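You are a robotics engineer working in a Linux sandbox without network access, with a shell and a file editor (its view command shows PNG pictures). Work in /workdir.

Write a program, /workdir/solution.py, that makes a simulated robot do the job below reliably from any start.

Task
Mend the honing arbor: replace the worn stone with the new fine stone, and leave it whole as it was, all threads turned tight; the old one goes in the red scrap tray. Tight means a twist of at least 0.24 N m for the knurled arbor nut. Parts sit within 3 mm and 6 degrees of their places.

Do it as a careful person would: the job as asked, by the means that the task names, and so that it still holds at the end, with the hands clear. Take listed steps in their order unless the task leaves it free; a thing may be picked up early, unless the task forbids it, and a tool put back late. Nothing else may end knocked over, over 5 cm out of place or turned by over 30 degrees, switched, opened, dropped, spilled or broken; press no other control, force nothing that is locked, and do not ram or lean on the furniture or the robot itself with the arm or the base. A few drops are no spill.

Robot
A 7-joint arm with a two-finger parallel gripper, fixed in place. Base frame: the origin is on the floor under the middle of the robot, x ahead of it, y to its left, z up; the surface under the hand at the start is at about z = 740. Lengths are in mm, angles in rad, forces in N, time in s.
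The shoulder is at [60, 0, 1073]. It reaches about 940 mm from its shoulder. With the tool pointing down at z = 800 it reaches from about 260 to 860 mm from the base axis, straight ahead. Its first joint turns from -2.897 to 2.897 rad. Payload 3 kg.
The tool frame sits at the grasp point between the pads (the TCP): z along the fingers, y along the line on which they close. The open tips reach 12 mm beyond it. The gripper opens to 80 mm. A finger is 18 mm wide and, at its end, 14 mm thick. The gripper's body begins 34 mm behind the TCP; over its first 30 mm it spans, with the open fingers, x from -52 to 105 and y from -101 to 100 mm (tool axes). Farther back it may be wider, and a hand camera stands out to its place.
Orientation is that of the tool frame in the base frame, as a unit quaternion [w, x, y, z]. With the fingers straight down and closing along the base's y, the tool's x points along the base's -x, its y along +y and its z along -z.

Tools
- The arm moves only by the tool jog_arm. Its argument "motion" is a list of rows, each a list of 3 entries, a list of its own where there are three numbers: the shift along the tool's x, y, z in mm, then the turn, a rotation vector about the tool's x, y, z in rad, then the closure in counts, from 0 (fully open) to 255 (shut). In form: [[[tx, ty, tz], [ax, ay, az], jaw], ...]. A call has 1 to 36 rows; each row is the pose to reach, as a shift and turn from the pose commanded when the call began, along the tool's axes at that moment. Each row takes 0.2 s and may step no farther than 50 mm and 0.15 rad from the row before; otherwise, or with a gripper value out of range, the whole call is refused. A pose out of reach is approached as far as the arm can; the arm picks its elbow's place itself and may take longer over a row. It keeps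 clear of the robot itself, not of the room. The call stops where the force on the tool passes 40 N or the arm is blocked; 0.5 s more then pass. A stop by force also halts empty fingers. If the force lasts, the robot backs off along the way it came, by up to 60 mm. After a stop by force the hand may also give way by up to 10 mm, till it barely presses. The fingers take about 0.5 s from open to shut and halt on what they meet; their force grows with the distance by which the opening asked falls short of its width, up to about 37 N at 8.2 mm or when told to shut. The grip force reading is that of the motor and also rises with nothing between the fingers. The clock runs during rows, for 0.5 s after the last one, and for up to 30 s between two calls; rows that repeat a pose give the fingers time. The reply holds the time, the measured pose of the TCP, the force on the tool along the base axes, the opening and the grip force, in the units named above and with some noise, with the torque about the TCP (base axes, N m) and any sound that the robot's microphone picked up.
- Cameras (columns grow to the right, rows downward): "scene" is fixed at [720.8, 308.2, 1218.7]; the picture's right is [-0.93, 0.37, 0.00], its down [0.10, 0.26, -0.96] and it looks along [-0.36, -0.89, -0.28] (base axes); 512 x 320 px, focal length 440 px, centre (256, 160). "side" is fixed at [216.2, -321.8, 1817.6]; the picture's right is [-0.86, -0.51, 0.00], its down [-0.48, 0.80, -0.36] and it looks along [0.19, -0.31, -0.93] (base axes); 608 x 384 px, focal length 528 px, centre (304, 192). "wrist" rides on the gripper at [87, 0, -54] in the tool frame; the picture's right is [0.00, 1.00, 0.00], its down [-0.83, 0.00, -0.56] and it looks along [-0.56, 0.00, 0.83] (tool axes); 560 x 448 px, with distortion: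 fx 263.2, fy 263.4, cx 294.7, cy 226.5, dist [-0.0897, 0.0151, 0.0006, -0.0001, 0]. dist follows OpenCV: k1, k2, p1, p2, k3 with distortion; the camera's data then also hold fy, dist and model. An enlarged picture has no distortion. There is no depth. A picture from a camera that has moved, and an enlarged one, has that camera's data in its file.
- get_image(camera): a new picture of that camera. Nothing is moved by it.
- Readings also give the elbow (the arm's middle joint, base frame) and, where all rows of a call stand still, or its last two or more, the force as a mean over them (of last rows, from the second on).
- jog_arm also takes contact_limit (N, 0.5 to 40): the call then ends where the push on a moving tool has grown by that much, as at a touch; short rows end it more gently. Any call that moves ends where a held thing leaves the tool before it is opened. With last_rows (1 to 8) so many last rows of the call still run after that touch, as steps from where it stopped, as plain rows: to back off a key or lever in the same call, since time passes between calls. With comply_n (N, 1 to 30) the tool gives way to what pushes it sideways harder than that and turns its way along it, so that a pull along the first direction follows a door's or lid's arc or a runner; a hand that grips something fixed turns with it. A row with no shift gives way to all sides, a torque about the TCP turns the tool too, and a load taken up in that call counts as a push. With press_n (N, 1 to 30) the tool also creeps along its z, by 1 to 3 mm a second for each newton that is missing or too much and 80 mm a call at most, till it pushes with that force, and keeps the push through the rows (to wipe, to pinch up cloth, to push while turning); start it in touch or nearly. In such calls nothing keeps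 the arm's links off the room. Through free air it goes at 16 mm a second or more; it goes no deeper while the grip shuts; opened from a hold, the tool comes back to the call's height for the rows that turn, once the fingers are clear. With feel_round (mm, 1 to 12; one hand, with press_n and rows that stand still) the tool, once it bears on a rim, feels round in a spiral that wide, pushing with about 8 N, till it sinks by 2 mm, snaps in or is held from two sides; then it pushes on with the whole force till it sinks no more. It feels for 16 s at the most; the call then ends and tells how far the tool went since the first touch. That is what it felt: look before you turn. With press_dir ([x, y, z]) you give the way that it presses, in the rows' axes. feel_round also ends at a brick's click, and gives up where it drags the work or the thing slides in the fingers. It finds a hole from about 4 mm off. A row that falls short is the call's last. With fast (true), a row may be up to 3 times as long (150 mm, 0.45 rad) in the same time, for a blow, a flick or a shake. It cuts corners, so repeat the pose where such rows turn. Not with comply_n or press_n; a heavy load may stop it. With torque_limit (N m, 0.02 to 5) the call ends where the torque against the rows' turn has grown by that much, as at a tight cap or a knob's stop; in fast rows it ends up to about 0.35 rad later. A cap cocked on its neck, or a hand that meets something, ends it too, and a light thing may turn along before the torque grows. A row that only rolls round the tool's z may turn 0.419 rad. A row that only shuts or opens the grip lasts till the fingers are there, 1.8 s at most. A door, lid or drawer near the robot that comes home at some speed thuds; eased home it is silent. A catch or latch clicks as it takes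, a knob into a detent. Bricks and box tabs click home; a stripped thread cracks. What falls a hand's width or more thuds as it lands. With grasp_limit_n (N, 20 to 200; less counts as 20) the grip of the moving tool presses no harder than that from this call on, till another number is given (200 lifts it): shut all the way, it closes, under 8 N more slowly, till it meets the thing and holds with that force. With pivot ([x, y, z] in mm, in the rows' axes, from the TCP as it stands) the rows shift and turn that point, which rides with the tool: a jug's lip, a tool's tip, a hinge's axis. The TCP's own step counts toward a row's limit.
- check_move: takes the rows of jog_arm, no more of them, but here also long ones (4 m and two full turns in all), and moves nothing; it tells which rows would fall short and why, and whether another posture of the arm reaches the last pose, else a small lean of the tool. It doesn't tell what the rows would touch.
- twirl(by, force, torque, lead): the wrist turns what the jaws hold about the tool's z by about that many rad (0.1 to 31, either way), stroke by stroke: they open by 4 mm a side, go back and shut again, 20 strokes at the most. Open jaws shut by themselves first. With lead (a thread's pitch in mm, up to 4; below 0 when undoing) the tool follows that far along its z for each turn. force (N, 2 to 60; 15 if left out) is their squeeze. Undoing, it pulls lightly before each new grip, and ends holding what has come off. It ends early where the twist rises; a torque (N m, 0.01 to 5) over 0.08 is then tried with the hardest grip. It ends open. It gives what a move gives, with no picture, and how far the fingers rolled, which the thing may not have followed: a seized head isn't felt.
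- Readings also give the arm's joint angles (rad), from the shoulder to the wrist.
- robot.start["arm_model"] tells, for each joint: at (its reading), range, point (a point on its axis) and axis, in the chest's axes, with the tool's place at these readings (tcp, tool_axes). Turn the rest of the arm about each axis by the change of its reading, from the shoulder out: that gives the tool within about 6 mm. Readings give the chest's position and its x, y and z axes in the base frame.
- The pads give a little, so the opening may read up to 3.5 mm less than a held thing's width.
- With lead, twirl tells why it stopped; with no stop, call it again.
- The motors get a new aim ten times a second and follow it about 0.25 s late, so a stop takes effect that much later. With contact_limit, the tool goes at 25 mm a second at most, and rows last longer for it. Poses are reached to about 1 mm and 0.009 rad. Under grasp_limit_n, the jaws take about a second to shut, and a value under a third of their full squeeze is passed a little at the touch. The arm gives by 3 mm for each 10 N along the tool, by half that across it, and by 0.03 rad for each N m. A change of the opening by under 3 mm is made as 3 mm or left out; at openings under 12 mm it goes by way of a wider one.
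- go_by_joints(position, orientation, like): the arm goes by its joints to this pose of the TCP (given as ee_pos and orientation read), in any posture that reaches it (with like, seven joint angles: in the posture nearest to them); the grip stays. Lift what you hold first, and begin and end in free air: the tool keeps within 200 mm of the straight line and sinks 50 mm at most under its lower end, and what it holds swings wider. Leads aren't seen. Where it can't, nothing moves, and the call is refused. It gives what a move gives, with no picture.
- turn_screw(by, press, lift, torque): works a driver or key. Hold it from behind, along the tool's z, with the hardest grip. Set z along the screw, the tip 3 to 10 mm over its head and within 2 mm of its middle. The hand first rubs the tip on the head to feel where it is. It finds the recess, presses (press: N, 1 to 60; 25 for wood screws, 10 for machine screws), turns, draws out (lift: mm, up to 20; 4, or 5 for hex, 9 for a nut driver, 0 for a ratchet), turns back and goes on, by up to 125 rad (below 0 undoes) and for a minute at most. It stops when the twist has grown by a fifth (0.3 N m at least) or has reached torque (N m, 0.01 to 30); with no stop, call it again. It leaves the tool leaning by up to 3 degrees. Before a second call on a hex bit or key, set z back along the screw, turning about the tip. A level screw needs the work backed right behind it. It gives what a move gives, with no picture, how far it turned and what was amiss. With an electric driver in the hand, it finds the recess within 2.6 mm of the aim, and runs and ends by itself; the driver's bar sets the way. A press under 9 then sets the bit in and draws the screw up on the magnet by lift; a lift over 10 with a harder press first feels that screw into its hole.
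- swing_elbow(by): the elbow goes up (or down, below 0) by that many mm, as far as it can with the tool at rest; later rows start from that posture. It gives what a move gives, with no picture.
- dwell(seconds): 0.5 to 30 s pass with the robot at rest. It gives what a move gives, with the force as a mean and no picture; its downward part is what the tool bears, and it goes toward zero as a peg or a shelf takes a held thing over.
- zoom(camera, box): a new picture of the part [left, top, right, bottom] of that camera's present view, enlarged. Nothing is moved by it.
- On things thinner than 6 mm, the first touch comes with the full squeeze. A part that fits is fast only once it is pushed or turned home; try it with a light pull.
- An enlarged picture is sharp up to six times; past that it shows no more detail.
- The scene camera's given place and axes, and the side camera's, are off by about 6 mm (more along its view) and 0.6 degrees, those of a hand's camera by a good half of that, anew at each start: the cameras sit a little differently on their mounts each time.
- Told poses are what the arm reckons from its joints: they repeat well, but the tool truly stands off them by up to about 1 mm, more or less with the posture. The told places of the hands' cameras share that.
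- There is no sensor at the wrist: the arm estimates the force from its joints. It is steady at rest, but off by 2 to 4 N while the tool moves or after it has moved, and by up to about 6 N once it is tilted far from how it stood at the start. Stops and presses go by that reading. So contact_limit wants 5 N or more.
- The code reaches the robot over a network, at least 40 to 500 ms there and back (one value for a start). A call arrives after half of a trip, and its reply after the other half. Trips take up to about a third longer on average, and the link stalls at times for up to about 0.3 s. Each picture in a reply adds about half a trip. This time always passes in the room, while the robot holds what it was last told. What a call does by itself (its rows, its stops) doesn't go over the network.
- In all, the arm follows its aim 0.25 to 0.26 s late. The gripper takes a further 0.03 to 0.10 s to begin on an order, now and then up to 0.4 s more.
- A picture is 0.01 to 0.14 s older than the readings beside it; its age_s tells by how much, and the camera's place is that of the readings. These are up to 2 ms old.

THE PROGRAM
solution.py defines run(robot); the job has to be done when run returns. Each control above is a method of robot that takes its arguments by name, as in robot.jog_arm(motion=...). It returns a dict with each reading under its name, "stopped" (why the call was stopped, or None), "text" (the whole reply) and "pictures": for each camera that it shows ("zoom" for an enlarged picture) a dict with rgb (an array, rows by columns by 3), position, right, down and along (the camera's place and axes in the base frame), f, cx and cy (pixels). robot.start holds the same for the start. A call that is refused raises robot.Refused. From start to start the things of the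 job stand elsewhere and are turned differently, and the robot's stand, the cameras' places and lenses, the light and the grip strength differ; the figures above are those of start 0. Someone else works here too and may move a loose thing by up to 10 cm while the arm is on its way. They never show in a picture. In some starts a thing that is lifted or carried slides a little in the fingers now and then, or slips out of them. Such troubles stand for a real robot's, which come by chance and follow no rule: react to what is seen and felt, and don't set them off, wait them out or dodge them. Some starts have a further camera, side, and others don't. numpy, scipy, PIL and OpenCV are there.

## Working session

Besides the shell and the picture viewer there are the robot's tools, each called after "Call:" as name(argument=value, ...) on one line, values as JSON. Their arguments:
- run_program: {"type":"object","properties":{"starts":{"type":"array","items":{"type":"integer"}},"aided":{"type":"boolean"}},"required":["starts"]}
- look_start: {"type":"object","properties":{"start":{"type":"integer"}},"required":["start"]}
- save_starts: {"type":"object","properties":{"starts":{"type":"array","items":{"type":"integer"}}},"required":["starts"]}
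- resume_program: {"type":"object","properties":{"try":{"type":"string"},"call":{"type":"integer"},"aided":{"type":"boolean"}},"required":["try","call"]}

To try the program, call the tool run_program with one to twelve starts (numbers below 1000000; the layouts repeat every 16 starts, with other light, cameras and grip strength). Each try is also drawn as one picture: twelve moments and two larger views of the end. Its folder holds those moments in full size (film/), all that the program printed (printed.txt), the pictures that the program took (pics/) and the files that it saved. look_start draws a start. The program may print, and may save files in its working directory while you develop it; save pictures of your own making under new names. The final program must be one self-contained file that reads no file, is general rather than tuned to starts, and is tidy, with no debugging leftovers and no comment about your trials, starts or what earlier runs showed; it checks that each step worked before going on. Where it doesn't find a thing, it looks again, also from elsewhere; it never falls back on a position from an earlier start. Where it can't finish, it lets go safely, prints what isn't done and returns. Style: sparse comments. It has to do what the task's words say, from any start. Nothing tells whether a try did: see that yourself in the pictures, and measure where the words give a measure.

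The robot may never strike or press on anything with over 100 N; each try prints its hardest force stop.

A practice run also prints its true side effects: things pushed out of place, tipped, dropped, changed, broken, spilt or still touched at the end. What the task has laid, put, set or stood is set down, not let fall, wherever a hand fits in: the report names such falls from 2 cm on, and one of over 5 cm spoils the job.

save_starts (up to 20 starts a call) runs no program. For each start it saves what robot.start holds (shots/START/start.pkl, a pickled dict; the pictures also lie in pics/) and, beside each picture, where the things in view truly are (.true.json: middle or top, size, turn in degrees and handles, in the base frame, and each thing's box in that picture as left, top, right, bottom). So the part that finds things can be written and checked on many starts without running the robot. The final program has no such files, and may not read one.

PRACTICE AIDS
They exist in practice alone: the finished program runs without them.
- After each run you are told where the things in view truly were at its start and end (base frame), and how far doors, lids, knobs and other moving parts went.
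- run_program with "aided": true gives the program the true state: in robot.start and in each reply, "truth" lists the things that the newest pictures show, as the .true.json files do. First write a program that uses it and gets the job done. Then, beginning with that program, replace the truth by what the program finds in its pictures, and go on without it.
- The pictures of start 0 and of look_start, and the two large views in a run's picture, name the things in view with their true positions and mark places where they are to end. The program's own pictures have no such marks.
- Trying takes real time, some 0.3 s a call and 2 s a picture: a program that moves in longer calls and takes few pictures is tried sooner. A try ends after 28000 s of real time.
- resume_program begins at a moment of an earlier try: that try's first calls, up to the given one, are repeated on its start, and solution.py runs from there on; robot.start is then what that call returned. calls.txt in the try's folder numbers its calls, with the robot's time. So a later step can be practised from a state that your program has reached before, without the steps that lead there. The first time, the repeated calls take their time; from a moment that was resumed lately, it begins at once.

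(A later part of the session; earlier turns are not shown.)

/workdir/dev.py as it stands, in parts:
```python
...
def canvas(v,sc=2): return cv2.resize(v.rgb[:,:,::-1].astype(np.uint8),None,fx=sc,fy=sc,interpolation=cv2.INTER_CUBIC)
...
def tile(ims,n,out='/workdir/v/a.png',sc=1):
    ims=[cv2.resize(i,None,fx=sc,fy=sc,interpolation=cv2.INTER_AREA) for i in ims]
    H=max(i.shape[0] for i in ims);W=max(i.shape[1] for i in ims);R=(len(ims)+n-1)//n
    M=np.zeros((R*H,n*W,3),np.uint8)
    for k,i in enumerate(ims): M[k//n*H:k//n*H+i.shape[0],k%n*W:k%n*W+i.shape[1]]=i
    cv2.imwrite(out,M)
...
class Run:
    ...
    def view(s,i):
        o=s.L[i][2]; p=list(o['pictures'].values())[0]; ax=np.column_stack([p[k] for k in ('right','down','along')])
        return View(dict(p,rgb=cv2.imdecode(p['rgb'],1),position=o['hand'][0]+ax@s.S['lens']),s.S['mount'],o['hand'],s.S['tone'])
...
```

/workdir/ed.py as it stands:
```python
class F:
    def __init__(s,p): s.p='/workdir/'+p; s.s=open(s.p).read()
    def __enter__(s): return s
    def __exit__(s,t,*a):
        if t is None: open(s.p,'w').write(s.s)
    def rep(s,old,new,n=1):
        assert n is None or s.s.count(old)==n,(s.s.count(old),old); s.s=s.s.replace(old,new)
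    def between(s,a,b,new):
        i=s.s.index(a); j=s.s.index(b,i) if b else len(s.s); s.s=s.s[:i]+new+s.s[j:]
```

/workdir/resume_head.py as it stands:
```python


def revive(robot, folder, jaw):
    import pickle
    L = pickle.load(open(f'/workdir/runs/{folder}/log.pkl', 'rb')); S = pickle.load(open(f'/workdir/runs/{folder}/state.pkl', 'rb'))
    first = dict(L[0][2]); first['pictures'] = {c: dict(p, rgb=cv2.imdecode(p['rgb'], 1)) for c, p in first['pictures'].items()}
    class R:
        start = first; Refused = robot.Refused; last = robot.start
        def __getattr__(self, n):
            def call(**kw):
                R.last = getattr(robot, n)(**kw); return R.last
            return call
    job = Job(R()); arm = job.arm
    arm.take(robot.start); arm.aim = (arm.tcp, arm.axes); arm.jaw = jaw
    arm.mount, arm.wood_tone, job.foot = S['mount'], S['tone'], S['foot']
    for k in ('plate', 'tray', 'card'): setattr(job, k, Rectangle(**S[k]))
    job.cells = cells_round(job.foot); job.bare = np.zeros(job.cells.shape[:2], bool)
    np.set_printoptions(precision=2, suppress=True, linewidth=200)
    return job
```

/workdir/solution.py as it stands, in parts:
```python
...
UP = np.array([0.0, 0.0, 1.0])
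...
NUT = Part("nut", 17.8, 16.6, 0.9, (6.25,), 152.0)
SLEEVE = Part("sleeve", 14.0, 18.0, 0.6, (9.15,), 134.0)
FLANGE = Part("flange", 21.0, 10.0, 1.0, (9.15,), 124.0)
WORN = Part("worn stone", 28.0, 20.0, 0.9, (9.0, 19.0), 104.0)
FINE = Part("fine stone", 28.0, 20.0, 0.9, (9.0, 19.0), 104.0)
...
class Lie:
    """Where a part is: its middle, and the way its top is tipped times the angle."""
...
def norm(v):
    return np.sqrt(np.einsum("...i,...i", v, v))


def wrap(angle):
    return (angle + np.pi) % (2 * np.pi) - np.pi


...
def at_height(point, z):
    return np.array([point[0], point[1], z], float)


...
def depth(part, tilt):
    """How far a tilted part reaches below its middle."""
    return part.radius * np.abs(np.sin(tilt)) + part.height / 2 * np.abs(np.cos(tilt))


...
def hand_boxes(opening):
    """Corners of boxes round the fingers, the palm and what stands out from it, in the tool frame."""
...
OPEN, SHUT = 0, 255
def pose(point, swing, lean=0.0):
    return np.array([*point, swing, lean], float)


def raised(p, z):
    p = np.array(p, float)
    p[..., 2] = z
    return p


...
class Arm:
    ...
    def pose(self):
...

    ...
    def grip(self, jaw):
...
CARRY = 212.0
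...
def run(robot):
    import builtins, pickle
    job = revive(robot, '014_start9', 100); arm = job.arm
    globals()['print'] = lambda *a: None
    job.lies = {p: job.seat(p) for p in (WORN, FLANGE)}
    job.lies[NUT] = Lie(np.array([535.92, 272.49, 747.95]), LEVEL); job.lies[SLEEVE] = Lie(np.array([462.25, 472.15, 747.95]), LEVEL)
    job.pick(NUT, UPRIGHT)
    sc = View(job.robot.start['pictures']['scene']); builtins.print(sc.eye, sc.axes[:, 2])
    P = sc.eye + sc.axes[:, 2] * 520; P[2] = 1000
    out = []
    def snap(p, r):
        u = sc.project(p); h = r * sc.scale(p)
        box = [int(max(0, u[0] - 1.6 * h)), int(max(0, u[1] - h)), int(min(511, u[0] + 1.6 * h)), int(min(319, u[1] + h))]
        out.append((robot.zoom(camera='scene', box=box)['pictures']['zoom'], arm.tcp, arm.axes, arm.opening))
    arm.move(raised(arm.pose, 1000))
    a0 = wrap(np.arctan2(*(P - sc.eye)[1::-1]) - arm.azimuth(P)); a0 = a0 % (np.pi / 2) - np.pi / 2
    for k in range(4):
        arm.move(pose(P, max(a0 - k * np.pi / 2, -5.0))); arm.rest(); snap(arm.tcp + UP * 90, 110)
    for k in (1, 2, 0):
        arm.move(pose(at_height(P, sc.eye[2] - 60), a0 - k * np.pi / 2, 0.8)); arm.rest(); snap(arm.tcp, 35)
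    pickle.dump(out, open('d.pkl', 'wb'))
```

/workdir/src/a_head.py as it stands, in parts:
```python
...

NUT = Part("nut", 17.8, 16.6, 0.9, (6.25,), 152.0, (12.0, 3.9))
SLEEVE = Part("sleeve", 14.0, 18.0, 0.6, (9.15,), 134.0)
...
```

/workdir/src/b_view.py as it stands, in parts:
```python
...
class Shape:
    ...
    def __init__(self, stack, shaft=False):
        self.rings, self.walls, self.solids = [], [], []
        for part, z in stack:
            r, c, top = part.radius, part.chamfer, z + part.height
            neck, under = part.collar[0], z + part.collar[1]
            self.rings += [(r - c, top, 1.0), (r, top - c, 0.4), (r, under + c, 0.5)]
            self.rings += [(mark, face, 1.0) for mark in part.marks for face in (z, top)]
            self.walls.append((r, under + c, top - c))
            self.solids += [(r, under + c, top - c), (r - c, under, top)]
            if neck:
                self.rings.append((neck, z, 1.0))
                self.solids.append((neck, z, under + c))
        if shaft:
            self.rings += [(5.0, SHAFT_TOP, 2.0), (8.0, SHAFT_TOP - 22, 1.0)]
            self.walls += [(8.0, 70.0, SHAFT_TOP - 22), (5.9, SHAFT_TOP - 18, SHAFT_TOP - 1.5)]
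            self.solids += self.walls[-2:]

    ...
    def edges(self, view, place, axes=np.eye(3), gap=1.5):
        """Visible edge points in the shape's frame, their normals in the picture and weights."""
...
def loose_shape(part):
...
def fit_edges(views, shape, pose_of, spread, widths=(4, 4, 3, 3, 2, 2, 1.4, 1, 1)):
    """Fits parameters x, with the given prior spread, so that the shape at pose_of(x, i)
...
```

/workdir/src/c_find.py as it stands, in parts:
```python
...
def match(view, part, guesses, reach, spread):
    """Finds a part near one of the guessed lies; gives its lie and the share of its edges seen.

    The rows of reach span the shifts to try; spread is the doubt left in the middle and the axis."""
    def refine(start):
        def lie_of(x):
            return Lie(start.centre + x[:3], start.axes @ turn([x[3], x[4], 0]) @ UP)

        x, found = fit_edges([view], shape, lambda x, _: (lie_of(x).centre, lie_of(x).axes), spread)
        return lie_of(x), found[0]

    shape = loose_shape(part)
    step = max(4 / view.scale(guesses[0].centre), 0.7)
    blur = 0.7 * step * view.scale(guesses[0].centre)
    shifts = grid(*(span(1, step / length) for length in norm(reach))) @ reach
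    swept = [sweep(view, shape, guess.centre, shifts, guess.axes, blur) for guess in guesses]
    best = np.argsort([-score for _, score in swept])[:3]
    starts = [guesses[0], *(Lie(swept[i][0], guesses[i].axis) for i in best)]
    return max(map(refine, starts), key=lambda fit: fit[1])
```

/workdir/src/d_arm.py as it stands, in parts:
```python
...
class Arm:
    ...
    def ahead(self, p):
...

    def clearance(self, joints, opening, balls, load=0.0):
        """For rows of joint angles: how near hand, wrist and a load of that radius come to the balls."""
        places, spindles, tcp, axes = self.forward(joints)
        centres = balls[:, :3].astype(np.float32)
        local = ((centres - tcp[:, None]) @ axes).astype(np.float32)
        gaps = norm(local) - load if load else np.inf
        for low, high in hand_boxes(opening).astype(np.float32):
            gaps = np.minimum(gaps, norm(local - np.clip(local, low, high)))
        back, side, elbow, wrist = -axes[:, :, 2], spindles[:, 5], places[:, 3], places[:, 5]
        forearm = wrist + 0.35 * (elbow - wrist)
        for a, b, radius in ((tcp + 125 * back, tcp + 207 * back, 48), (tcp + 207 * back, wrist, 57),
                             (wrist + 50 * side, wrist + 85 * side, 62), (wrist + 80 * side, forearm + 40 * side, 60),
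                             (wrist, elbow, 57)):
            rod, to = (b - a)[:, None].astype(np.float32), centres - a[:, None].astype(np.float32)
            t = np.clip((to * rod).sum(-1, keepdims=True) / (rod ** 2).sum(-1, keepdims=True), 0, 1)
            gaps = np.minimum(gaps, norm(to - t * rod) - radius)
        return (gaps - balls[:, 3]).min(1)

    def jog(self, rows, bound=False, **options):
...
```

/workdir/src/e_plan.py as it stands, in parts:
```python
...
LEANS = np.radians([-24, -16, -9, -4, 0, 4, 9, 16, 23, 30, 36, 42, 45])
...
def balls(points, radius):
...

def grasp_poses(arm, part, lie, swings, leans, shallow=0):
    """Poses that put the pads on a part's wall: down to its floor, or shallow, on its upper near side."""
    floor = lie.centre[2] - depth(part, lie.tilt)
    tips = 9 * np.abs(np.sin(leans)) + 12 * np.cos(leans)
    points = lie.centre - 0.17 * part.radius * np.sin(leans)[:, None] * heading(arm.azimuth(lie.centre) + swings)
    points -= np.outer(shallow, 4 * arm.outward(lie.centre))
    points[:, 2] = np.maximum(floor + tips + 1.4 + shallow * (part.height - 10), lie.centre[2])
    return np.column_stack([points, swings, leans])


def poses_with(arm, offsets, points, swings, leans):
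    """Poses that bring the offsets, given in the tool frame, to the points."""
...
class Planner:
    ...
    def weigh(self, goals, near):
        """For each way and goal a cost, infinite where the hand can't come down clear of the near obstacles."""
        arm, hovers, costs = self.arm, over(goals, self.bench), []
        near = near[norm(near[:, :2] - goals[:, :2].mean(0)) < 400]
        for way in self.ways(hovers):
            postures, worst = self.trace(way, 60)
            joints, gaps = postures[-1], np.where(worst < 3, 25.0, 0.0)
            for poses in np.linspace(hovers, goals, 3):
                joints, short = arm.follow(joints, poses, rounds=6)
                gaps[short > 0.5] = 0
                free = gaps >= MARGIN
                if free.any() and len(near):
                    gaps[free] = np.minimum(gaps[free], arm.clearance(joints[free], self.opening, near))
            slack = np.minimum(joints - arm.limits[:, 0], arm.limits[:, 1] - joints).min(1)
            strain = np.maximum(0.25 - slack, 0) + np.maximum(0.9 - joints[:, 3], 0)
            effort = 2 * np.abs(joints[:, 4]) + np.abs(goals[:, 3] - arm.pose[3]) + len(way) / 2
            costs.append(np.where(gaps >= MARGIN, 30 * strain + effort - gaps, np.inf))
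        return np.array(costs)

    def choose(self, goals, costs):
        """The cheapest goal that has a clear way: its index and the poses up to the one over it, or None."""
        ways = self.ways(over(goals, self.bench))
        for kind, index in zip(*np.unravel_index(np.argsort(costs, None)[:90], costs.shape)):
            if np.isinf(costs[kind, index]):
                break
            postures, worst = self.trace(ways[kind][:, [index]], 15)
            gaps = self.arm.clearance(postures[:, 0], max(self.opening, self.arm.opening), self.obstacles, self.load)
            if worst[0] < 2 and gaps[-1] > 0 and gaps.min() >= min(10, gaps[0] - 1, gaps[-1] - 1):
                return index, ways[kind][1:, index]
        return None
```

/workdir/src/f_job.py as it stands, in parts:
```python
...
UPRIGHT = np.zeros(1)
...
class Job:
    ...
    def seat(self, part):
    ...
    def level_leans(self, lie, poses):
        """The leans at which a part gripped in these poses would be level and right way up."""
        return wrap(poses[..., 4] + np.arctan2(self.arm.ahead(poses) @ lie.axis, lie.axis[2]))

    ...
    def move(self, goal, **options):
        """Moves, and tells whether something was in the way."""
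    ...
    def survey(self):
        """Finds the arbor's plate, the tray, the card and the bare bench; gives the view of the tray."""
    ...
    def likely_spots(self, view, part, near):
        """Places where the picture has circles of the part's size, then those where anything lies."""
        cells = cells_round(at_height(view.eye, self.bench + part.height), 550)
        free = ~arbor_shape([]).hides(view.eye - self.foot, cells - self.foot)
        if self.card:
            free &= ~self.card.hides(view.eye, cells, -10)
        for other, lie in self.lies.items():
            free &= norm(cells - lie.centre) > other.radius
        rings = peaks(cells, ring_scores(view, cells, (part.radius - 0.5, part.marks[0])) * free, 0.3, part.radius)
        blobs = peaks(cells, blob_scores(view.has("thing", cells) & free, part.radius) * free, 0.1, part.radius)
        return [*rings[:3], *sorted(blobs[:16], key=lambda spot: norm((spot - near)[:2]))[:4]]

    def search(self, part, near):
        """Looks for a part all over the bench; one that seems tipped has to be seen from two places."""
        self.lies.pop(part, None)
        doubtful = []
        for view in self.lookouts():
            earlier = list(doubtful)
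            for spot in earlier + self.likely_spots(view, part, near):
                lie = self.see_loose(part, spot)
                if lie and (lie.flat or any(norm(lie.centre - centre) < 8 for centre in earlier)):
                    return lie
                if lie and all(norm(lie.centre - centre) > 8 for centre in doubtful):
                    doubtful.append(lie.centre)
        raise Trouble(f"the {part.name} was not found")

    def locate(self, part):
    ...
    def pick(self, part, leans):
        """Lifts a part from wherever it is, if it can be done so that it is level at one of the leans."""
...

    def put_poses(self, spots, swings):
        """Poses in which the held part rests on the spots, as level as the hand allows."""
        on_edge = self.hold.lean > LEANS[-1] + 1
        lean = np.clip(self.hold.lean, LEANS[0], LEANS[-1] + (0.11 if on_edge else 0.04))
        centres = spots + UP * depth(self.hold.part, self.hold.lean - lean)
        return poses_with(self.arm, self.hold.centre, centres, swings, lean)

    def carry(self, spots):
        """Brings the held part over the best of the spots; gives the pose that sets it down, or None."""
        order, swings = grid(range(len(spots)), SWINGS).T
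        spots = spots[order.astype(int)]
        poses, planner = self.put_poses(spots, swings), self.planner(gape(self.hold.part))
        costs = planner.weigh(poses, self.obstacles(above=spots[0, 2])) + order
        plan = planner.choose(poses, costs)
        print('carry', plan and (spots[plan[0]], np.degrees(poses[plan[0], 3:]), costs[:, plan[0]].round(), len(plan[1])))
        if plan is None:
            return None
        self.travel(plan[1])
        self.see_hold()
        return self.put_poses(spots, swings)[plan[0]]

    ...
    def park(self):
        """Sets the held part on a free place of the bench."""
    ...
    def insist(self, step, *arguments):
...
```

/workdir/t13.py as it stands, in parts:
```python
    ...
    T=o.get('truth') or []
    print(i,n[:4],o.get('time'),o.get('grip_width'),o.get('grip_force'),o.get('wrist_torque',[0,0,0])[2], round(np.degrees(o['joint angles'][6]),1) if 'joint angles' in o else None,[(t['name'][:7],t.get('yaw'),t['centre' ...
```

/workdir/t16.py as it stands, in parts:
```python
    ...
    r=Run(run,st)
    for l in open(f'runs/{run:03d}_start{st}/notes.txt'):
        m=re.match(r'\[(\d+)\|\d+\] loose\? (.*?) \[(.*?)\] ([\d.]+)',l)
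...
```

```bash
cd /workdir && python3 - <<'E'
from ed import F
with F('src/f_job.py') as f:
    f.rep('* free, 0.3, part.radius)','* free, 1.2, part.radius)'); f.rep('*rings[:3]','*rings[:4]')
with F('resume_head.py') as f:
    f.rep('''                R.last = getattr(robot, n)(**kw); return R.last
''','''                o = R.last = getattr(robot, n)(**kw)
                o2 = {k: v for k, v in o.items() if k != 'pictures'}
                o2['pictures'] = {c: dict(p, rgb=cv2.imencode('.png', p['rgb'])[1]) for c, p in o.get('pictures', {}).items()}
                LOG.append((n, kw, o2))
                st = o.get('stopped')
                if st and 'as much as' not in st: print('STOP', st[:90])
                return o
''')
    f.rep('''    job = Job(R())''','''    import builtins
    LOG.append(L[0]); notes = open('notes.txt', 'w'); pickle.dump(S, open('state.pkl', 'wb'))
    def say(*a):
        builtins.print(f'[{len(LOG) - 1}|0]', *a, file=notes, flush=True)
    globals()['print'] = say
    job = Job(R())''')
    f.s+='''

LOG = []
TRUE = {'nut': 'knurled arbor nut', 'sleeve': 'clamping sleeve', 'flange': 'wheel flange', 'worn stone': 'worn stone', 'fine stone': 'fine stone'}
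def true(job, part):
    return [(t['centre'], t['tilt']) for t in job.robot.last.get('truth') or [] if t['name'] == TRUE[part.name] and t['centre'][2] != 805]
def run(robot):
    import pickle, traceback
    try: trial(robot)
    except Exception: print('CRASH', traceback.format_exc())
    finally: pickle.dump(LOG, open('log.pkl', 'wb'))
'''
E
cat > x.py <<'E'

def trial(robot):
    job = revive(robot, '014_start9', 100); arm = job.arm
    job.lies = {p: job.seat(p) for p in (WORN, FLANGE)}
    job.lies[NUT] = Lie(np.array([535.92, 272.49, 747.95]), UP); job.lies[SLEEVE] = Lie(np.array([462.25, 472.15, 747.95]), UP)
    job.survey(); job.locate(FINE)
    def level(part):
        for _ in range(5):
            job.pick(part, UPRIGHT); lean = job.hold.lean; job.park(); print('** parked', np.degrees(lean), job.lies[part], true(job, part))
            if job.lies[part].tilt < 0.1: return
    def drop(part, lean0, point, lean):
        job.pick(part, np.array([lean0]))
        arm.move(raised(arm.pose, job.bench + CARRY)); arm.move(pose(at_height(point, job.bench + CARRY), 0, lean)); arm.move(pose(point, 0, lean))
        job.hold = None; arm.grip(OPEN); arm.move(pose(at_height(point, job.bench + CARRY), 0, 0.5))
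        lie = job.locate(part); print('** found', lie, true(job, part))
        job.insist(level, part)
    for part, l0, h, l in ((NUT, -0.42, 60, 1.3), (NUT, -0.42, 100, 1.5), (SLEEVE, -0.42, 55, 1.15)):
        try: drop(part, l0, np.array([700, 190, job.bench + h]), l)
        except (Trouble, Mishap) as e: print('** FAIL', e)
E
cat src/*.py resume_head.py x.py > solution.py
```

```text
(no output)
```

Call:
resume_program(try="014_start9", call=130, aided=true)

```text
start 9: the program ran to its end; ended at 524 s after 145 calls; force stops 0; side effects: none; picture: runs/020_start9/film.png
truly, at the start (base frame, mm): wheel flange middle [636.0, 424.0, 805.0], turned -45.0 degrees; coarse stone middle [636.0, 424.0, 820.0], turned -45.0 degrees; brass spacer ring middle [636.0, 424.0, 837.0], turned -45.0 degrees; fine stone middle [726.0, 475.0, 750.0], turned 40.0 degrees; wheel flange middle [636.0, 424.0, 869.0], turned -45.0 degrees; clamping sleeve middle [636.0, 424.0, 883.0], turned -45.0 degrees; knurled arbor nut middle [636.0, 424.0, 900.0], turned -45.0 degrees; worn stone middle [636.0, 424.0, 854.0], turned -45.0 degrees; red scrap tray inside top [544.0, 622.0, 744.0], turned -45.0 degrees
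truly, at the end (base frame, mm): wheel flange middle [636.0, 424.0, 805.0], turned -45.0 degrees; coarse stone middle [636.0, 424.0, 820.0], turned -45.0 degrees; brass spacer ring middle [636.0, 424.0, 837.0], turned -45.0 degrees; fine stone middle [726.0, 475.0, 750.0], turned 40.0 degrees; wheel flange middle [636.0, 424.0, 869.0], turned -45.0 degrees; clamping sleeve middle [462.0, 474.0, 749.0], turned -62.0 degrees; knurled arbor nut middle [780.0, 212.0, 748.0], turned -150.0 degrees; worn stone middle [636.0, 424.0, 854.0], turned -45.0 degrees; red scrap tray inside top [544.0, 622.0, 744.0], turned -45.0 degrees
```

```bash
cd /workdir && cut -c1-170 runs/020_start9/notes.txt | sed 's/array//g; s/  */ /g' | head -90
```

```text
[7|0] loose? fine stone [726.25 472.99 749.37] 0.59 
[7|0] grasp nut [-45. -24. 0.] [-19. -18. -17.] 1 537
[10|0] loose? nut [535.45 272.5 748.02] 0.81 
[13|0] gripped nut 35.2 [-0.63 -0.98 0.37]
[16|0] hold nut [2.94 0.03 7.63] moved [ 0.43 0.03 -0.1 ] 0.1 0.83
[26|0] loose? nut [833.35 231.9 747.69] 0.56 FLIPPED
[26|0] ** found Lie(centre=([833.35, 231.9 , 747.69]), axis=([-0., -0., -1.])) [([834.0, 233.0, 748.0], 180)]
[26|0] grasp nut [ 0. 45. 0.] [680. 681. 682.] 1 211
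[29|0] loose? nut [834.4 232.03 747.69] 0.49 FLIPPED
[32|0] gripped nut 35.2 [-0.65 0.38 0.68]
[35|0] hold nut [-6.22 0.03 9.35] moved [-2. 0.03 1.39] -181.4 0.63
[35|0] carry (([786.53, 122.76, 739.4 ]), ([-75., -24.]), ([-19., -20., -19.]), 3)
[40|0] hold nut [-6. -0.24 9.22] moved [ 0.23 -0.24 -0.13] -112.8 0.71
[43|0] set down nut [ 0.13 -0.02 -1.11]
[47|0] loose? nut [778.26 139.54 747.58] 0.64 FLIPPED
[47|0] ** parked -136.3954907520352 Lie(centre=([778.26, 139.54, 747.58]), axis=([-0., -0., -1.])) [([779.0, 140.0, 748.0], 180)]
[47|0] grasp nut [-75.01 45. 0. ] [679. 680. 681.] 1 471
[50|0] loose? nut [778.65 138.44 747.7 ] 0.44 FLIPPED
[50|0] tipped? nut [777.73 138.93 746.02] [ 0.19 -0.07 0.98] 0.46
[55|0] loose? nut [777.38 141.33 747.7 ] 0.59 
[55|0] grasp nut [0. 0. 0.] [-22. -21. -20.] 1 477
[59|0] gripped nut 34.8 [ 0.52 -0.43 0.2 ]
[62|0] hold nut [0.7 0.04 8.99] moved [1.14 0.04 3.69] -0.4 0.59
[62|0] carry (([786.53, 122.76, 739.4 ]), ([0. , 0.07]), ([-22., -21., -20.]), 1)
[65|0] hold nut [0.62 0.04 9.05] moved [-0.07 0.04 0.06] 0.2 0.6
[68|0] set down nut [ 0.71 -0.25 -3.35]
[72|0] loose? nut [786.89 122.49 747.69] 0.47 FLIPPED
[72|0] ** parked 0.07198172691454276 Lie(centre=([786.89, 122.49, 747.69]), axis=([-0., -0., -1.])) [([787.0, 124.0, 748.0], 180)]
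[72|0] grasp nut [30. 45. 0.] [679. 680. 681.] 1 470
[75|0] loose? nut [786.9 123.33 747.69] 0.52 FLIPPED
[78|0] gripped nut 35.2 [ 0.64 -0.77 0.48]
[81|0] hold nut [-7.36 -0.15 9.2 ] moved [-2.92 -0.15 1.75] -176.9 0.59
[81|0] carry (([786.53, 122.76, 739.4 ]), ([-75., -24.]), ([-21., -20., -19.]), 1)
[84|0] hold nut [-7.47 -0.13 9.12] moved [-0.11 -0.13 -0.07] -107.1 0.68
[88|0] set down nut [ 0.42 -0.02 -0.56]
[92|0] loose? nut [778.75 142.31 747.58] 0.65 FLIPPED
[92|0] ** parked -131.9973929076461 Lie(centre=([778.75, 142.31, 747.58]), axis=([-0., -0., -1.])) [([780.0, 143.0, 748.0], 180)]
[92|0] grasp nut [-90.01 45. 0. ] [679. 680. 681.] 1 483
[95|0] loose? nut [779.41 141.62 747.7 ] 0.48 FLIPPED
[98|0] gripped nut 35.2 [ 0.2 0.58 -0.05]
[101|0] hold nut [-6.44 -0.19 8.15] moved [-2.76 -0.19 0.67] -175.6 0.62
[101|0] carry (([786.53, 122.76, 739.4 ]), ([-90., -24.]), ([-23., -22., -21.]), 1)
[104|0] hold nut [-6.53 -0.15 8.28] moved [-0.09 -0.15 0.13] -107.6 0.66
[108|0] set down nut [ 0.33 -0.14 -0.38]
[112|0] loose? nut [783.11 141.57 747.63] 0.62 FLIPPED
[112|0] ** parked -130.94473842706702 Lie(centre=([783.11, 141.57, 747.63]), axis=([ 0., -0., -1.])) [([784.0, 143.0, 748.0], 180)]
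[112|0] grasp nut [-90.01 45. 0. ] [679. 680. 681.] 1 476
[115|0] loose? nut [783.54 140.69 747.7 ] 0.48 FLIPPED
[118|0] gripped nut 35.2 [-0.04 -0.49 -0.85]
[121|0] hold nut [-3.35 -0.03 5.15] moved [ 0.47 -0.03 -1.05] -179.0 0.57
[121|0] carry (([786.53, 122.76, 739.4 ]), ([-90., -24.]), ([-23., -22., -21.]), 1)
[124|0] hold nut [-5.41 -0.24 6.82] moved [-2.06 -0.24 1.66] -112.3 0.72
[127|0] set down nut [ 0.47 -0.14 -1.04]
[131|0] loose? nut [784.6 141.55 747.65] 0.6 FLIPPED
[131|0] ** parked -134.1624975226948 Lie(centre=([784.6 , 141.55, 747.65]), axis=([-0., -0., -1.])) [([785.0, 143.0, 748.0], 180)]
[131|0] grasp nut [-90.01 45. 0. ] [679. 680. 681.] 1 475
[134|0] loose? nut [785.04 140.98 747.7 ] 0.48 FLIPPED
[137|0] gripped nut 34.8 [ 0.07 -0.18 -0.65]
[140|0] hold nut [-6.47 -0.26 7.53] moved [-2.68 -0.26 1. ] -176.8 0.57
[145|0] ** FAIL the nut was not found
[145|0] ** FAIL the hand can't get at the sleeve
```

```bash
cd /workdir && cat > t18.py <<'E'
from dev import *
import re, dataclasses
r=Run(20,9)
for i in range(141,146): o=r.L[i][2]; print(i,o['ee_pos'],o['joint angles'],o['text'].splitlines()[-1][:100])
cases=[]
for l in open('runs/020_start9/notes.txt'):
    m=re.match(r'\[(\d+)\|\d+\] loose\? nut \[(.*?)\] ([\d.]+)',l)
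    if m and int(m[1])>20: cases.append((r.view(int(m[1])),np.array(m[2].split(),float)))
A=Lie(UP,-UP).axes
def score(part):
    return np.array([fit_edges([v],loose_shape(part),lambda x,_:(c+x,A),[3,3,.3])[1][0] for v,c in cases])
for h in (11,11.5,12,12.5,13,13.5,14): print('collar',h,score(dataclasses.replace(NUT,collar=(h,3.9))).mean().round(3))
tile([cv2.resize(canvas(v,1),(560,448))[100:348,130:430] for v,c in cases[:8]],4)
E
python3 t18.py
```

```text
141 [783.4, 142.6, 950.7] [0.106, 0.878, 0.433, 1.19, -1.089, 1.499, -1.028] chest axes: [[1.0, 0.0, 0.0], [0.0, 1.0, 0.0], [0.0, 0.0, 1.0]]
142 [709.7, 184.6, 952.4] [0.099, 0.394, 0.22, 2.147, -2.855, 0.848, -0.248] chest axes: [[1.0, 0.0, 0.0], [0.0, 1.0, 0.0], [0.0, 0.0, 1.0]]
143 [700.2, 190.2, 839.4] [1.375, 1.187, -0.997, 2.098, -2.8, 0.986, 0.794] chest axes: [[1.0, 0.0, -0.0001], [0.0, 1.0, 0.0], [0.0001, 0.0, 1.0]]
144 [700.0, 190.4, 838.4] [1.374, 1.187, -0.995, 2.096, -2.8, 0.984, 0.794] chest axes: [[1.0, 0.0, 0.0], [0.0, 1.0, 0.0], [0.0, 0.0, 1.0]]
145 [699.8, 190.3, 847.9] [1.527, 1.415, -1.147, 2.08, -2.864, 0.838, 1.108] chest axes: [[1.0, 0.0001, 0.0], [-0.0001, 1.0, 0.0], [0.0, 0.0, 1.0]]
collar 11 0.39
collar 11.5 0.52
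collar 12 0.544
collar 12.5 0.501
collar 13 0.379
collar 13.5 0.38
collar 14 0.356
```

View /workdir/v/a.png

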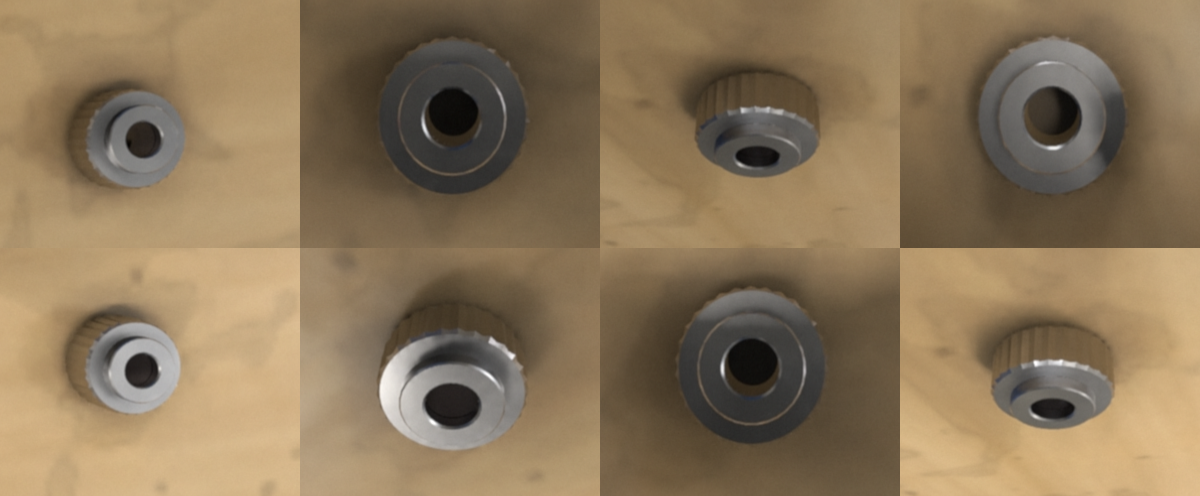

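```bash
cd /workdir && python3 - <<'E'
from ed import F
with F('src/b_view.py') as f:
    f.rep('''            self.rings += [(r - c, top, 1.0), (r, top - c, 0.4), (r, under + c, 0.5)]
''','''            self.rings += [(r - c, top, 1.0), (r, top - c, 0.4), (r, under + c, 0.5), (r - c, under, 1.0)]
''')
    f.rep("(r - c, under, top)]","(r - c, under, top)]")
    f.rep("self.rings.append((neck, z, 1.0))","self.rings.append((neck, z, 0.7))")
with F('src/a_head.py') as f: f.rep('(12.0, 3.9)','(11.9, 3.9)')
with F('src/c_find.py') as f:
    f.rep('''        return lie_of(x), found[0]

''','''        return lie_of(x), found[0]

    def merit(fit):
        lie, found = fit
        return (found - 0.25) * shape.edges(view, lie.centre, lie.axes)[2].sum()

''')
    f.rep("key=lambda fit: fit[1])","key=merit)")
E
cat > t18.py <<'E'
from dev import *
import re
for runs in ([(20,9)],[(14,9),(18,0),(18,2),(18,13),(18,14),(9,8),(9,3)]):
  out=[]
  for run,st in runs:
    r=Run(run,st)
    for l in open(f'runs/{run:03d}_start{st}/notes.txt'):
        m=re.match(r'\[(\d+)\|\d+\] loose\? nut \[(.*?)\] ([\d.]+)',l)
        if m and int(m[1])>20:
            v,c=r.view(int(m[1])),np.array(m[2].split(),float); s=[]
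            for ax in (UP,-UP):
                lie,f=match(v,NUT,[Lie(c,ax)],22*np.eye(3)[:2],[3,3,.3,.003,.003]); s+=['%.2f/%.0f'%(f,(f-.25)*loose_shape(NUT).edges(v,lie.centre,lie.axes)[2].sum())]
            out.append(' '.join(s))
  print(*out,sep=' | ')
E
python3 t18.py
```

```text
0.50/38 0.56/59 | 0.37/15 0.51/45 | 0.36/17 0.68/79 | 0.35/13 0.52/47 | 0.58/51 0.62/70 | 0.42/25 0.61/68 | 0.39/18 0.56/54 | 0.38/21 0.70/83 | 0.45/26 0.52/47 | 0.35/16 0.68/79 | 0.45/27 0.52/46 | 0.31/9 0.66/76 | 0.44/25 0.53/48
0.80/83 0.26/3 | 0.80/82 0.25/1 | 0.85/89 0.22/-6 | 0.87/94 0.37/23 | 0.76/76 0.21/-8 | 0.86/92 0.26/1 | 0.88/94 0.27/3 | 0.86/91 0.29/8 | 0.84/89 0.37/22 | 0.87/93 0.21/-7 | 0.82/86 0.27/4
```

```bash
cd /workdir && python3 - <<'E'
from ed import F
with F('src/d_arm.py') as f:
    f.rep('''    def clearance(self, joints, opening, balls, load=0.0):
        """For rows of joint angles: how near hand, wrist and a load of that radius come to the balls."""''',
'''    def clearance(self, joints, opening, balls, floor, load=0.0):
        """For rows of joint angles: how near the hand and a load of that radius come to the balls,
        and the forearm to them and to the floor."""''')
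    f.rep('''        gaps = norm(local) - load if load else np.inf
''','''        gaps, lowest = norm(local) - load if load else np.inf, np.inf
''')
    f.rep('''        return (gaps - balls[:, 3]).min(1)
''','''            lowest = np.minimum(lowest, np.minimum(a, b)[:, 2] - radius)
        return np.minimum((gaps - balls[:, 3]).min(1, initial=np.inf), lowest - floor - 10)
''')
with F('src/e_plan.py') as f:
    f.rep('''                if free.any() and len(near):
                    gaps[free] = np.minimum(gaps[free], arm.clearance(joints[free], self.opening, near))''',
'''                if free.any():
                    gaps[free] = np.minimum(gaps[free], arm.clearance(joints[free], self.opening, near, self.bench))''')
    f.rep('''            gaps = self.arm.clearance(postures[:, 0], max(self.opening, self.arm.opening), self.obstacles, self.load)
''','''            opening = max(self.opening, self.arm.opening)
            gaps = self.arm.clearance(postures[:, 0], opening, self.obstacles, self.bench, self.load)
''')
    f.rep('''def grasp_poses(''','''def hand_depth(leans):
    """How far the leaning hand reaches below the TCP."""
    boxes, leans = hand_boxes(0), np.reshape(leans, (-1, 1, 1))
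    return (boxes[:, 1:, 2] * np.cos(leans) - boxes[:, :, 0] * np.sin(leans)).max((1, 2))


def grasp_poses(''')
    f.rep('''    tips = 9 * np.abs(np.sin(leans)) + 12 * np.cos(leans)
''','')
    f.rep("floor + tips + 1.4","floor + hand_depth(leans) + 1.4")
with F('src/f_job.py') as f:
    f.rep("return wrap(poses[..., 4] + np.arctan2(self.arm.ahead(poses) @ lie.axis, lie.axis[2]))",
          "return wrap(poses[..., 4] + np.arctan2(self.arm.ahead(poses) @ lie.axis, lie.axis[2]) - 1) + 1")
    f.between('    def put_poses(','    def carry(','''    def put_poses(self, spots, swings):
        """Poses in which the held part rests on the spots: as level as the hand allows, or at least on its rim."""
        lean = max(np.clip(self.hold.lean, LEANS[0], LEANS[-1] + 0.04), min(self.hold.lean - 1.66, 1.1))
        centres = spots + UP * depth(self.hold.part, self.hold.lean - lean)
        poses = poses_with(self.arm, self.hold.centre, centres, swings, lean)
        return raised(poses, np.maximum(poses[:, 2], spots[:, 2] + hand_depth(lean) + 4 * (lean > 0.9)))

''')
E
cat > x.py <<'E'

def trial(robot):
    job = revive(robot, '014_start9', 100); arm = job.arm
    job.lies = {p: job.seat(p) for p in (WORN, FLANGE)}
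    job.lies[NUT] = Lie(np.array([535.92, 272.49, 747.95]), UP); job.lies[SLEEVE] = Lie(np.array([462.25, 472.15, 747.95]), UP)
    job.survey(); job.locate(FINE)
    def level(part):
        for _ in range(4):
            job.pick(part, UPRIGHT); lean = job.hold.lean; job.park(); print('** parked', np.degrees(lean).round(), job.lies[part], true(job, part))
            if job.lies[part].tilt < 0.1: return
    def drop(part, lean0, point, lean):
        job.pick(part, np.array([lean0]))
        arm.move(raised(arm.pose, job.bench + CARRY)); arm.move(pose(at_height(point, job.bench + CARRY), -0.8, lean)); arm.move(pose(point, -0.8, lean))
        job.hold = None; arm.grip(OPEN); arm.move(pose(at_height(point, job.bench + CARRY), -0.8, 0.5))
        lie = job.locate(part); print('** found', lie, true(job, part))
        job.insist(level, part)
    for part, l0, h, l in ((NUT, -0.42, 60, 1.3), (SLEEVE, -0.42, 42, 1.15), (WORN, 0.78, 60, -0.75)):
        try: drop(part, l0, np.array([680, 210, job.bench + h]), l)
        except (Trouble, Mishap) as e: print('** FAIL', e)
E
cat src/*.py resume_head.py x.py > solution.py
```

```text
(no output)
```

Call:
resume_program(try="014_start9", call=130, aided=true)

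```text
start 9: the program ran to its end; ended at 569 s after 170 calls; force stops 0; side effects: none; picture: runs/021_start9/film.png
truly, at the start (base frame, mm): wheel flange middle [636.0, 424.0, 805.0], turned -45.0 degrees; coarse stone middle [636.0, 424.0, 820.0], turned -45.0 degrees; brass spacer ring middle [636.0, 424.0, 837.0], turned -45.0 degrees; fine stone middle [726.0, 475.0, 750.0], turned 40.0 degrees; wheel flange middle [636.0, 424.0, 869.0], turned -45.0 degrees; clamping sleeve middle [636.0, 424.0, 883.0], turned -45.0 degrees; knurled arbor nut middle [636.0, 424.0, 900.0], turned -45.0 degrees; worn stone middle [636.0, 424.0, 854.0], turned -45.0 degrees; red scrap tray inside top [544.0, 622.0, 744.0], turned -45.0 degrees
truly, at the end (base frame, mm):
```

```bash
cd /workdir && cut -c1-170 runs/021_start9/notes.txt | sed 's/array//g; s/  */ /g' | grep -v "gripped\|carry" | head -70
```

```text
[7|0] loose? fine stone [726.24 472.86 749.37] 0.57 
[7|0] grasp nut [-45. -24. 0.] [-19. -18. -17.] 1 537
[10|0] loose? nut [535.4 272.88 748.09] 0.8 
[16|0] hold nut [3.24 0.07 7.1 ] moved [ 1.02 0.07 -0.57] 0.1 0.81
[26|0] loose? nut [724.38 185.31 747.72] 0.71 
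[26|0] ** found Lie(centre=([724.38, 185.31, 747.72]), axis=([0., 0., 1.])) [([725.0, 187.0, 748.0], 0)]
[26|0] grasp nut [0. 0. 0.] [-22. -21. -20.] 1 528
[29|0] loose? nut [724.41 185.87 747.87] 0.78 
[35|0] hold nut [0.75 0.03 4.83] moved [ 1.07 0.03 -0.3 ] -0.5 0.79
[38|0] hold nut [0.78 0.05 4.79] moved [ 0.03 0.05 -0.03] -0.1 0.77
[42|0] set down nut [-0.06 -0.26 0.51]
[46|0] loose? nut [785.73 97.37 747.77] 0.75 
[46|0] ** parked 0.0 Lie(centre=([785.73, 97.37, 747.77]), axis=([0., 0., 1.])) [([786.0, 99.0, 748.0], 0)]
[46|0] grasp sleeve [-180.01 -24. 0. ] [-17. -15. -14.] 1 522
[49|0] loose? sleeve [463.01 472.45 747.98] 0.69 
[55|0] hold sleeve [ 1.74 -0.06 6.74] moved [-1.1 -0.06 -0.56] -0.3 0.78
[65|0] loose? sleeve [463.8 635.75 752.39] 0.19 
[65|0] tipped? sleeve [450.74 621.13 757.4 ] [-0.72 -0.69 0.07] 0.45
[67|0] loose? sleeve [618.42 375.04 761.39] 0.17 
[67|0] tipped? sleeve [618.39 385.74 768.9 ] [-0.62 -0.71 0.33] 0.29
[69|0] loose? sleeve [530.84 67.82 748.4 ] 0.07 
[69|0] tipped? sleeve [525.36 74.89 757.21] [-0.54 -0.53 0.65] 0.74
[71|0] loose? sleeve [577.48 423.22 761.4 ] 0.19 
[71|0] tipped? sleeve [595.53 408.64 769.05] [-0.68 -0.65 0.34] 0.33
[73|0] loose? sleeve [574.29 426.29 761.4 ] 0.14 
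[73|0] tipped? sleeve [573.54 420.43 767.64] [-0.69 -0.68 0.26] 0.35
[78|0] loose? sleeve [525.36 74.89 748.4 ] 0.0 
[78|0] tipped? sleeve [525.36 74.89 752.14] [0.3 0. 0.96] 0.0
[80|0] loose? sleeve [686.62 204.21 748.39] 0.22 
[80|0] tipped? sleeve [685.03 205.55 752.16] [ 0.89 -0.45 0.01] 0.65
[82|0] loose? sleeve [686.96 204.17 748.4 ] 0.2 
[82|0] tipped? sleeve [684.94 205.62 752.14] [ 0.89 -0.45 0. ] 0.64
[84|0] loose? sleeve [681.53 366.64 748.38] 0.26 
[84|0] tipped? sleeve [678.99 354.18 753.52] [-0.78 -0.63 0.01] 0.36
[86|0] loose? sleeve [681.92 366.67 748.39] 0.24 
[86|0] tipped? sleeve [690.09 379.34 755.95] [-0.69 -0.56 0.45] 0.32
[88|0] loose? sleeve [615.02 384.09 761.4 ] 0.22 
[88|0] tipped? sleeve [624.72 371.7 766.15] [0.89 0.46 0.03] 0.36
[93|0] loose? sleeve [513.37 80.26 748.4 ] 0.11 
[93|0] tipped? sleeve [514.69 80.54 755.67] [-0.59 -0.58 0.56] 0.58
[95|0] loose? sleeve [690.3 209.81 748.41] 0.24 
[95|0] tipped? sleeve [684.65 206.68 752.32] [ 0.89 -0.45 -0.02] 0.7
[95|0] ** found Lie(centre=([684.65, 206.68, 752.32]), axis=([ 0.89, -0.45, -0.02])) [([685.0, 208.0, 754.0], 90)]
[95|0] grasp sleeve [-45.33 -24. 0. ] [205. 206. 207.] 1 52
[98|0] loose? sleeve [684.99 207.05 748.43] 0.22 
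[98|0] tipped? sleeve [684.09 207.58 752.87] [-0.89 0.46 0. ] 0.7
[98|0] grasp sleeve [-45.8 45. 0. ] [193. 195. 196.] 1 52
[105|0] hold sleeve [ 0.56 -0.01 3.36] moved [ 1.9 -0.01 1.26] -90.2 0.73
[108|0] hold sleeve [0.73 0.07 3.36] moved [ 0.17 0.07 -0.01] -20.9 0.73
[112|0] set down sleeve [ 0.26 0.1 -0.49]
[116|0] loose? sleeve [764.57 272.14 748.04] 0.71 
[116|0] ** parked -45.0 Lie(centre=([764.57, 272.14, 748.04]), axis=([-0., 0., 1.])) [([765.0, 273.0, 749.0], 0)]
[116|0] grasp worn stone [-105.01 45. 0. ] [0. 1. 2.] 1 43
[119|0] on shaft? worn stone [ 0.54 -0.6 4.15] 0.48
[119|0] grasp worn stone [-105.01 45. 0. ] [0. 1. 2.] 1 34
[121|0] on shaft? worn stone [ 0.55 -0.59 4.14] 0.48
[127|0] hold worn stone [-3.72 0.15 8.86] moved [-1.83 0.15 1.63] 0.2 0.45
[137|0] loose? worn stone [756.71 187.92 749.51] 0.2 
[137|0] tipped? worn stone [756.53 188.32 768.62] [-0.3 0.87 0.39] 0.31
[139|0] loose? worn stone [756.48 187.68 749.48] 0.21 
[139|0] tipped? worn stone [754.5 193.44 758.24] [0.01 0.03 1. ] 0.32
[141|0] loose? worn stone [762.45 277.36 749.39] 0.09 
[141|0] tipped? worn stone [751.7 291.56 767.4 ] [ 0.91 0.41 -0. ] 0.22
[143|0] loose? worn stone [783.26 101.61 749.41] 0.15 
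[143|0] tipped? worn stone [788.6 98.81 765.16] [-0.6 0.51 0.61] 0.19
[145|0] loose? worn stone [620.16 410.15 762.38] 0.17 
[145|0] tipped? worn stone [614.21 400.2 781.86] [-0.65 -0.64 0.4 ] 0.29
[150|0] loose? worn stone [710.89 193.48 749.44] 0.81 
[150|0] ** found Lie(centre=([710.89, 193.48, 749.44]), axis=([-0., 0., 1.])) [([711.0, 195.0, 750.0], 180)]
[150|0] grasp worn stone [0. 0. 0.] [-24. -23. -22.] 1 513
```

```bash
cd /workdir && sed -i 's/norm(lie.centre - centre) < 8 for/norm(lie.centre - centre) < 6 for/; s/norm(lie.centre - centre) > 8 for/norm(lie.centre - centre) > 6 for/' src/f_job.py && cat > x.py <<'E'

def trial(robot):
    job = revive(robot, '014_start9', 100); arm = job.arm
    job.lies = {p: job.seat(p) for p in (WORN, FLANGE)}
    job.lies[NUT] = Lie(np.array([535.92, 272.49, 747.95]), UP); job.lies[SLEEVE] = Lie(np.array([462.25, 472.15, 747.95]), UP)
    job.survey(); job.locate(FINE)
    def level(part):
        for _ in range(4):
            job.pick(part, UPRIGHT); lean = job.hold.lean; job.park(); print('** parked', np.degrees(lean).round(), job.lies[part], true(job, part))
            if job.lies[part].tilt < 0.1: return
    def drop(part, lean0, point, lean):
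        job.pick(part, np.array([lean0]))
        arm.move(raised(arm.pose, job.bench + CARRY)); arm.move(pose(at_height(point, job.bench + CARRY), 0, lean)); arm.move(pose(point, 0, lean))
        job.hold = None; arm.grip(OPEN); arm.move(pose(at_height(point, job.bench + CARRY), 0, 0.5))
        lie = job.locate(part); print('** found', lie, true(job, part))
        job.insist(level, part)
    for part, l0, h, l in ((NUT, -0.42, 60, 1.3),):
        try: drop(part, l0, np.array([700, 190, job.bench + h]), l)
        except (Trouble, Mishap) as e: print('** FAIL', e)
E
cat src/*.py resume_head.py x.py > solution.py
```

```text
(no output)
```

Call:
resume_program(try="014_start9", call=130, aided=true)

```text
start 9: the program ran to its end; ended at 330 s after 46 calls; force stops 0; side effects: none; picture: runs/022_start9/film.png
truly, at the start (base frame, mm): wheel flange middle [636.0, 424.0, 805.0], turned -45.0 degrees; coarse stone middle [636.0, 424.0, 820.0], turned -45.0 degrees; brass spacer ring middle [636.0, 424.0, 837.0], turned -45.0 degrees; fine stone middle [726.0, 475.0, 750.0], turned 40.0 degrees; wheel flange middle [636.0, 424.0, 869.0], turned -45.0 degrees; clamping sleeve middle [636.0, 424.0, 883.0], turned -45.0 degrees; knurled arbor nut middle [636.0, 424.0, 900.0], turned -45.0 degrees; worn stone middle [636.0, 424.0, 854.0], turned -45.0 degrees; red scrap tray inside top [544.0, 622.0, 744.0], turned -45.0 degrees
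truly, at the end (base frame, mm): wheel flange middle [636.0, 424.0, 805.0], turned -45.0 degrees; coarse stone middle [636.0, 424.0, 820.0], turned -45.0 degrees; brass spacer ring middle [636.0, 424.0, 837.0], turned -45.0 degrees; fine stone middle [726.0, 475.0, 750.0], turned 40.0 degrees; wheel flange middle [636.0, 424.0, 869.0], turned -45.0 degrees; clamping sleeve middle [462.0, 474.0, 749.0], turned -62.0 degrees; knurled arbor nut middle [786.0, 124.0, 748.0], turned 95.0 degrees; worn stone middle [636.0, 424.0, 854.0], turned -45.0 degrees; red scrap tray inside top [544.0, 622.0, 744.0], turned -45.0 degrees
```

```bash
cd /workdir && cut -c1-170 runs/022_start9/notes.txt | sed 's/array//g; s/  */ /g' | grep -v "gripped" | tail -n +5 | head -50
```

```text
[26|0] loose? nut [734.43 205.8 747.73] 0.7 
[26|0] ** found Lie(centre=([734.43, 205.8 , 747.73]), axis=([0., 0., 1.])) [([735.0, 207.0, 748.0], 0)]
[26|0] grasp nut [0. 0. 0.] [-22. -21. -20.] 1 501
[29|0] loose? nut [734.38 206.08 747.79] 0.79 
[35|0] hold nut [0.82 0.04 4.64] moved [ 0.64 0.04 -0.08] -0.0 0.79
[35|0] carry (([786.53, 122.76, 739.4 ]), ([ 0. , -0.28]), ([-22., -21., -20.]), 1)
[38|0] hold nut [0.82 0.03 4.63] moved [-0. 0.03 -0.01] -0.2 0.79
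[42|0] set down nut [0.16 0.17 0.46]
[46|0] loose? nut [785.62 122.67 747.87] 0.77 
[46|0] ** parked -0.0 Lie(centre=([785.62, 122.67, 747.87]), axis=([0., 0., 1.])) [([786.0, 124.0, 748.0], 0)]
```

```bash
cd /workdir && sed -n '1,2p;154,158p' runs/020_start9/calls.txt; cat > x.py <<'E'

def trial(robot):
    job = revive(robot, '014_start9', 0); arm = job.arm
    job.lies = {p: job.seat(p) for p in (WORN, FLANGE)}
    job.lies[SLEEVE] = Lie(np.array([462.25, 472.15, 747.95]), UP)
    job.survey(); job.locate(FINE)
    def level(part):
        for _ in range(4):
            job.pick(part, UPRIGHT); lean = job.hold.lean; job.park(); print('** parked', np.degrees(lean).round(), job.lies[part], true(job, part))
            if job.lies[part].tilt < 0.1: return
    job.insist(level, NUT)
E
cat src/*.py resume_head.py x.py > solution.py
```

```text
1 3.2 s jog_arm
2 4.7 s dwell
154 289.9 s get_image
155 292.8 s dwell
156 293.3 s zoom
157 297.8 s jog_arm
158 299.2 s dwell
```

Call:
resume_program(try="020_start9", call=155, aided=true)

```text
start 9: the program ran to its end; ended at 628 s after 162 calls; force stops 0; side effects: none; picture: runs/023_start9/film.png
truly, at the start (base frame, mm): wheel flange middle [636.0, 424.0, 805.0], turned -45.0 degrees; coarse stone middle [636.0, 424.0, 820.0], turned -45.0 degrees; brass spacer ring middle [636.0, 424.0, 837.0], turned -45.0 degrees; fine stone middle [726.0, 475.0, 750.0], turned 40.0 degrees; wheel flange middle [636.0, 424.0, 869.0], turned -45.0 degrees; clamping sleeve middle [636.0, 424.0, 883.0], turned -45.0 degrees; knurled arbor nut middle [636.0, 424.0, 900.0], turned -45.0 degrees; worn stone middle [636.0, 424.0, 854.0], turned -45.0 degrees; red scrap tray inside top [544.0, 622.0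, 744.0], turned -45.0 degrees
truly, at the end (base frame, mm): wheel flange middle [636.0, 424.0, 805.0], turned -45.0 degrees; coarse stone middle [636.0, 424.0, 820.0], turned -45.0 degrees; brass spacer ring middle [636.0, 424.0, 837.0], turned -45.0 degrees; fine stone middle [726.0, 475.0, 750.0], turned 40.0 degrees; wheel flange middle [636.0, 424.0, 869.0], turned -45.0 degrees; clamping sleeve middle [462.0, 474.0, 749.0], turned -62.0 degrees; knurled arbor nut middle [791.0, 127.0, 758.0], turned -169.0 degrees; worn stone middle [636.0, 424.0, 854.0], turned -45.0 degrees; red scrap tray inside top [544.0, 622.0, 744.0], turned -45.0 degrees
```

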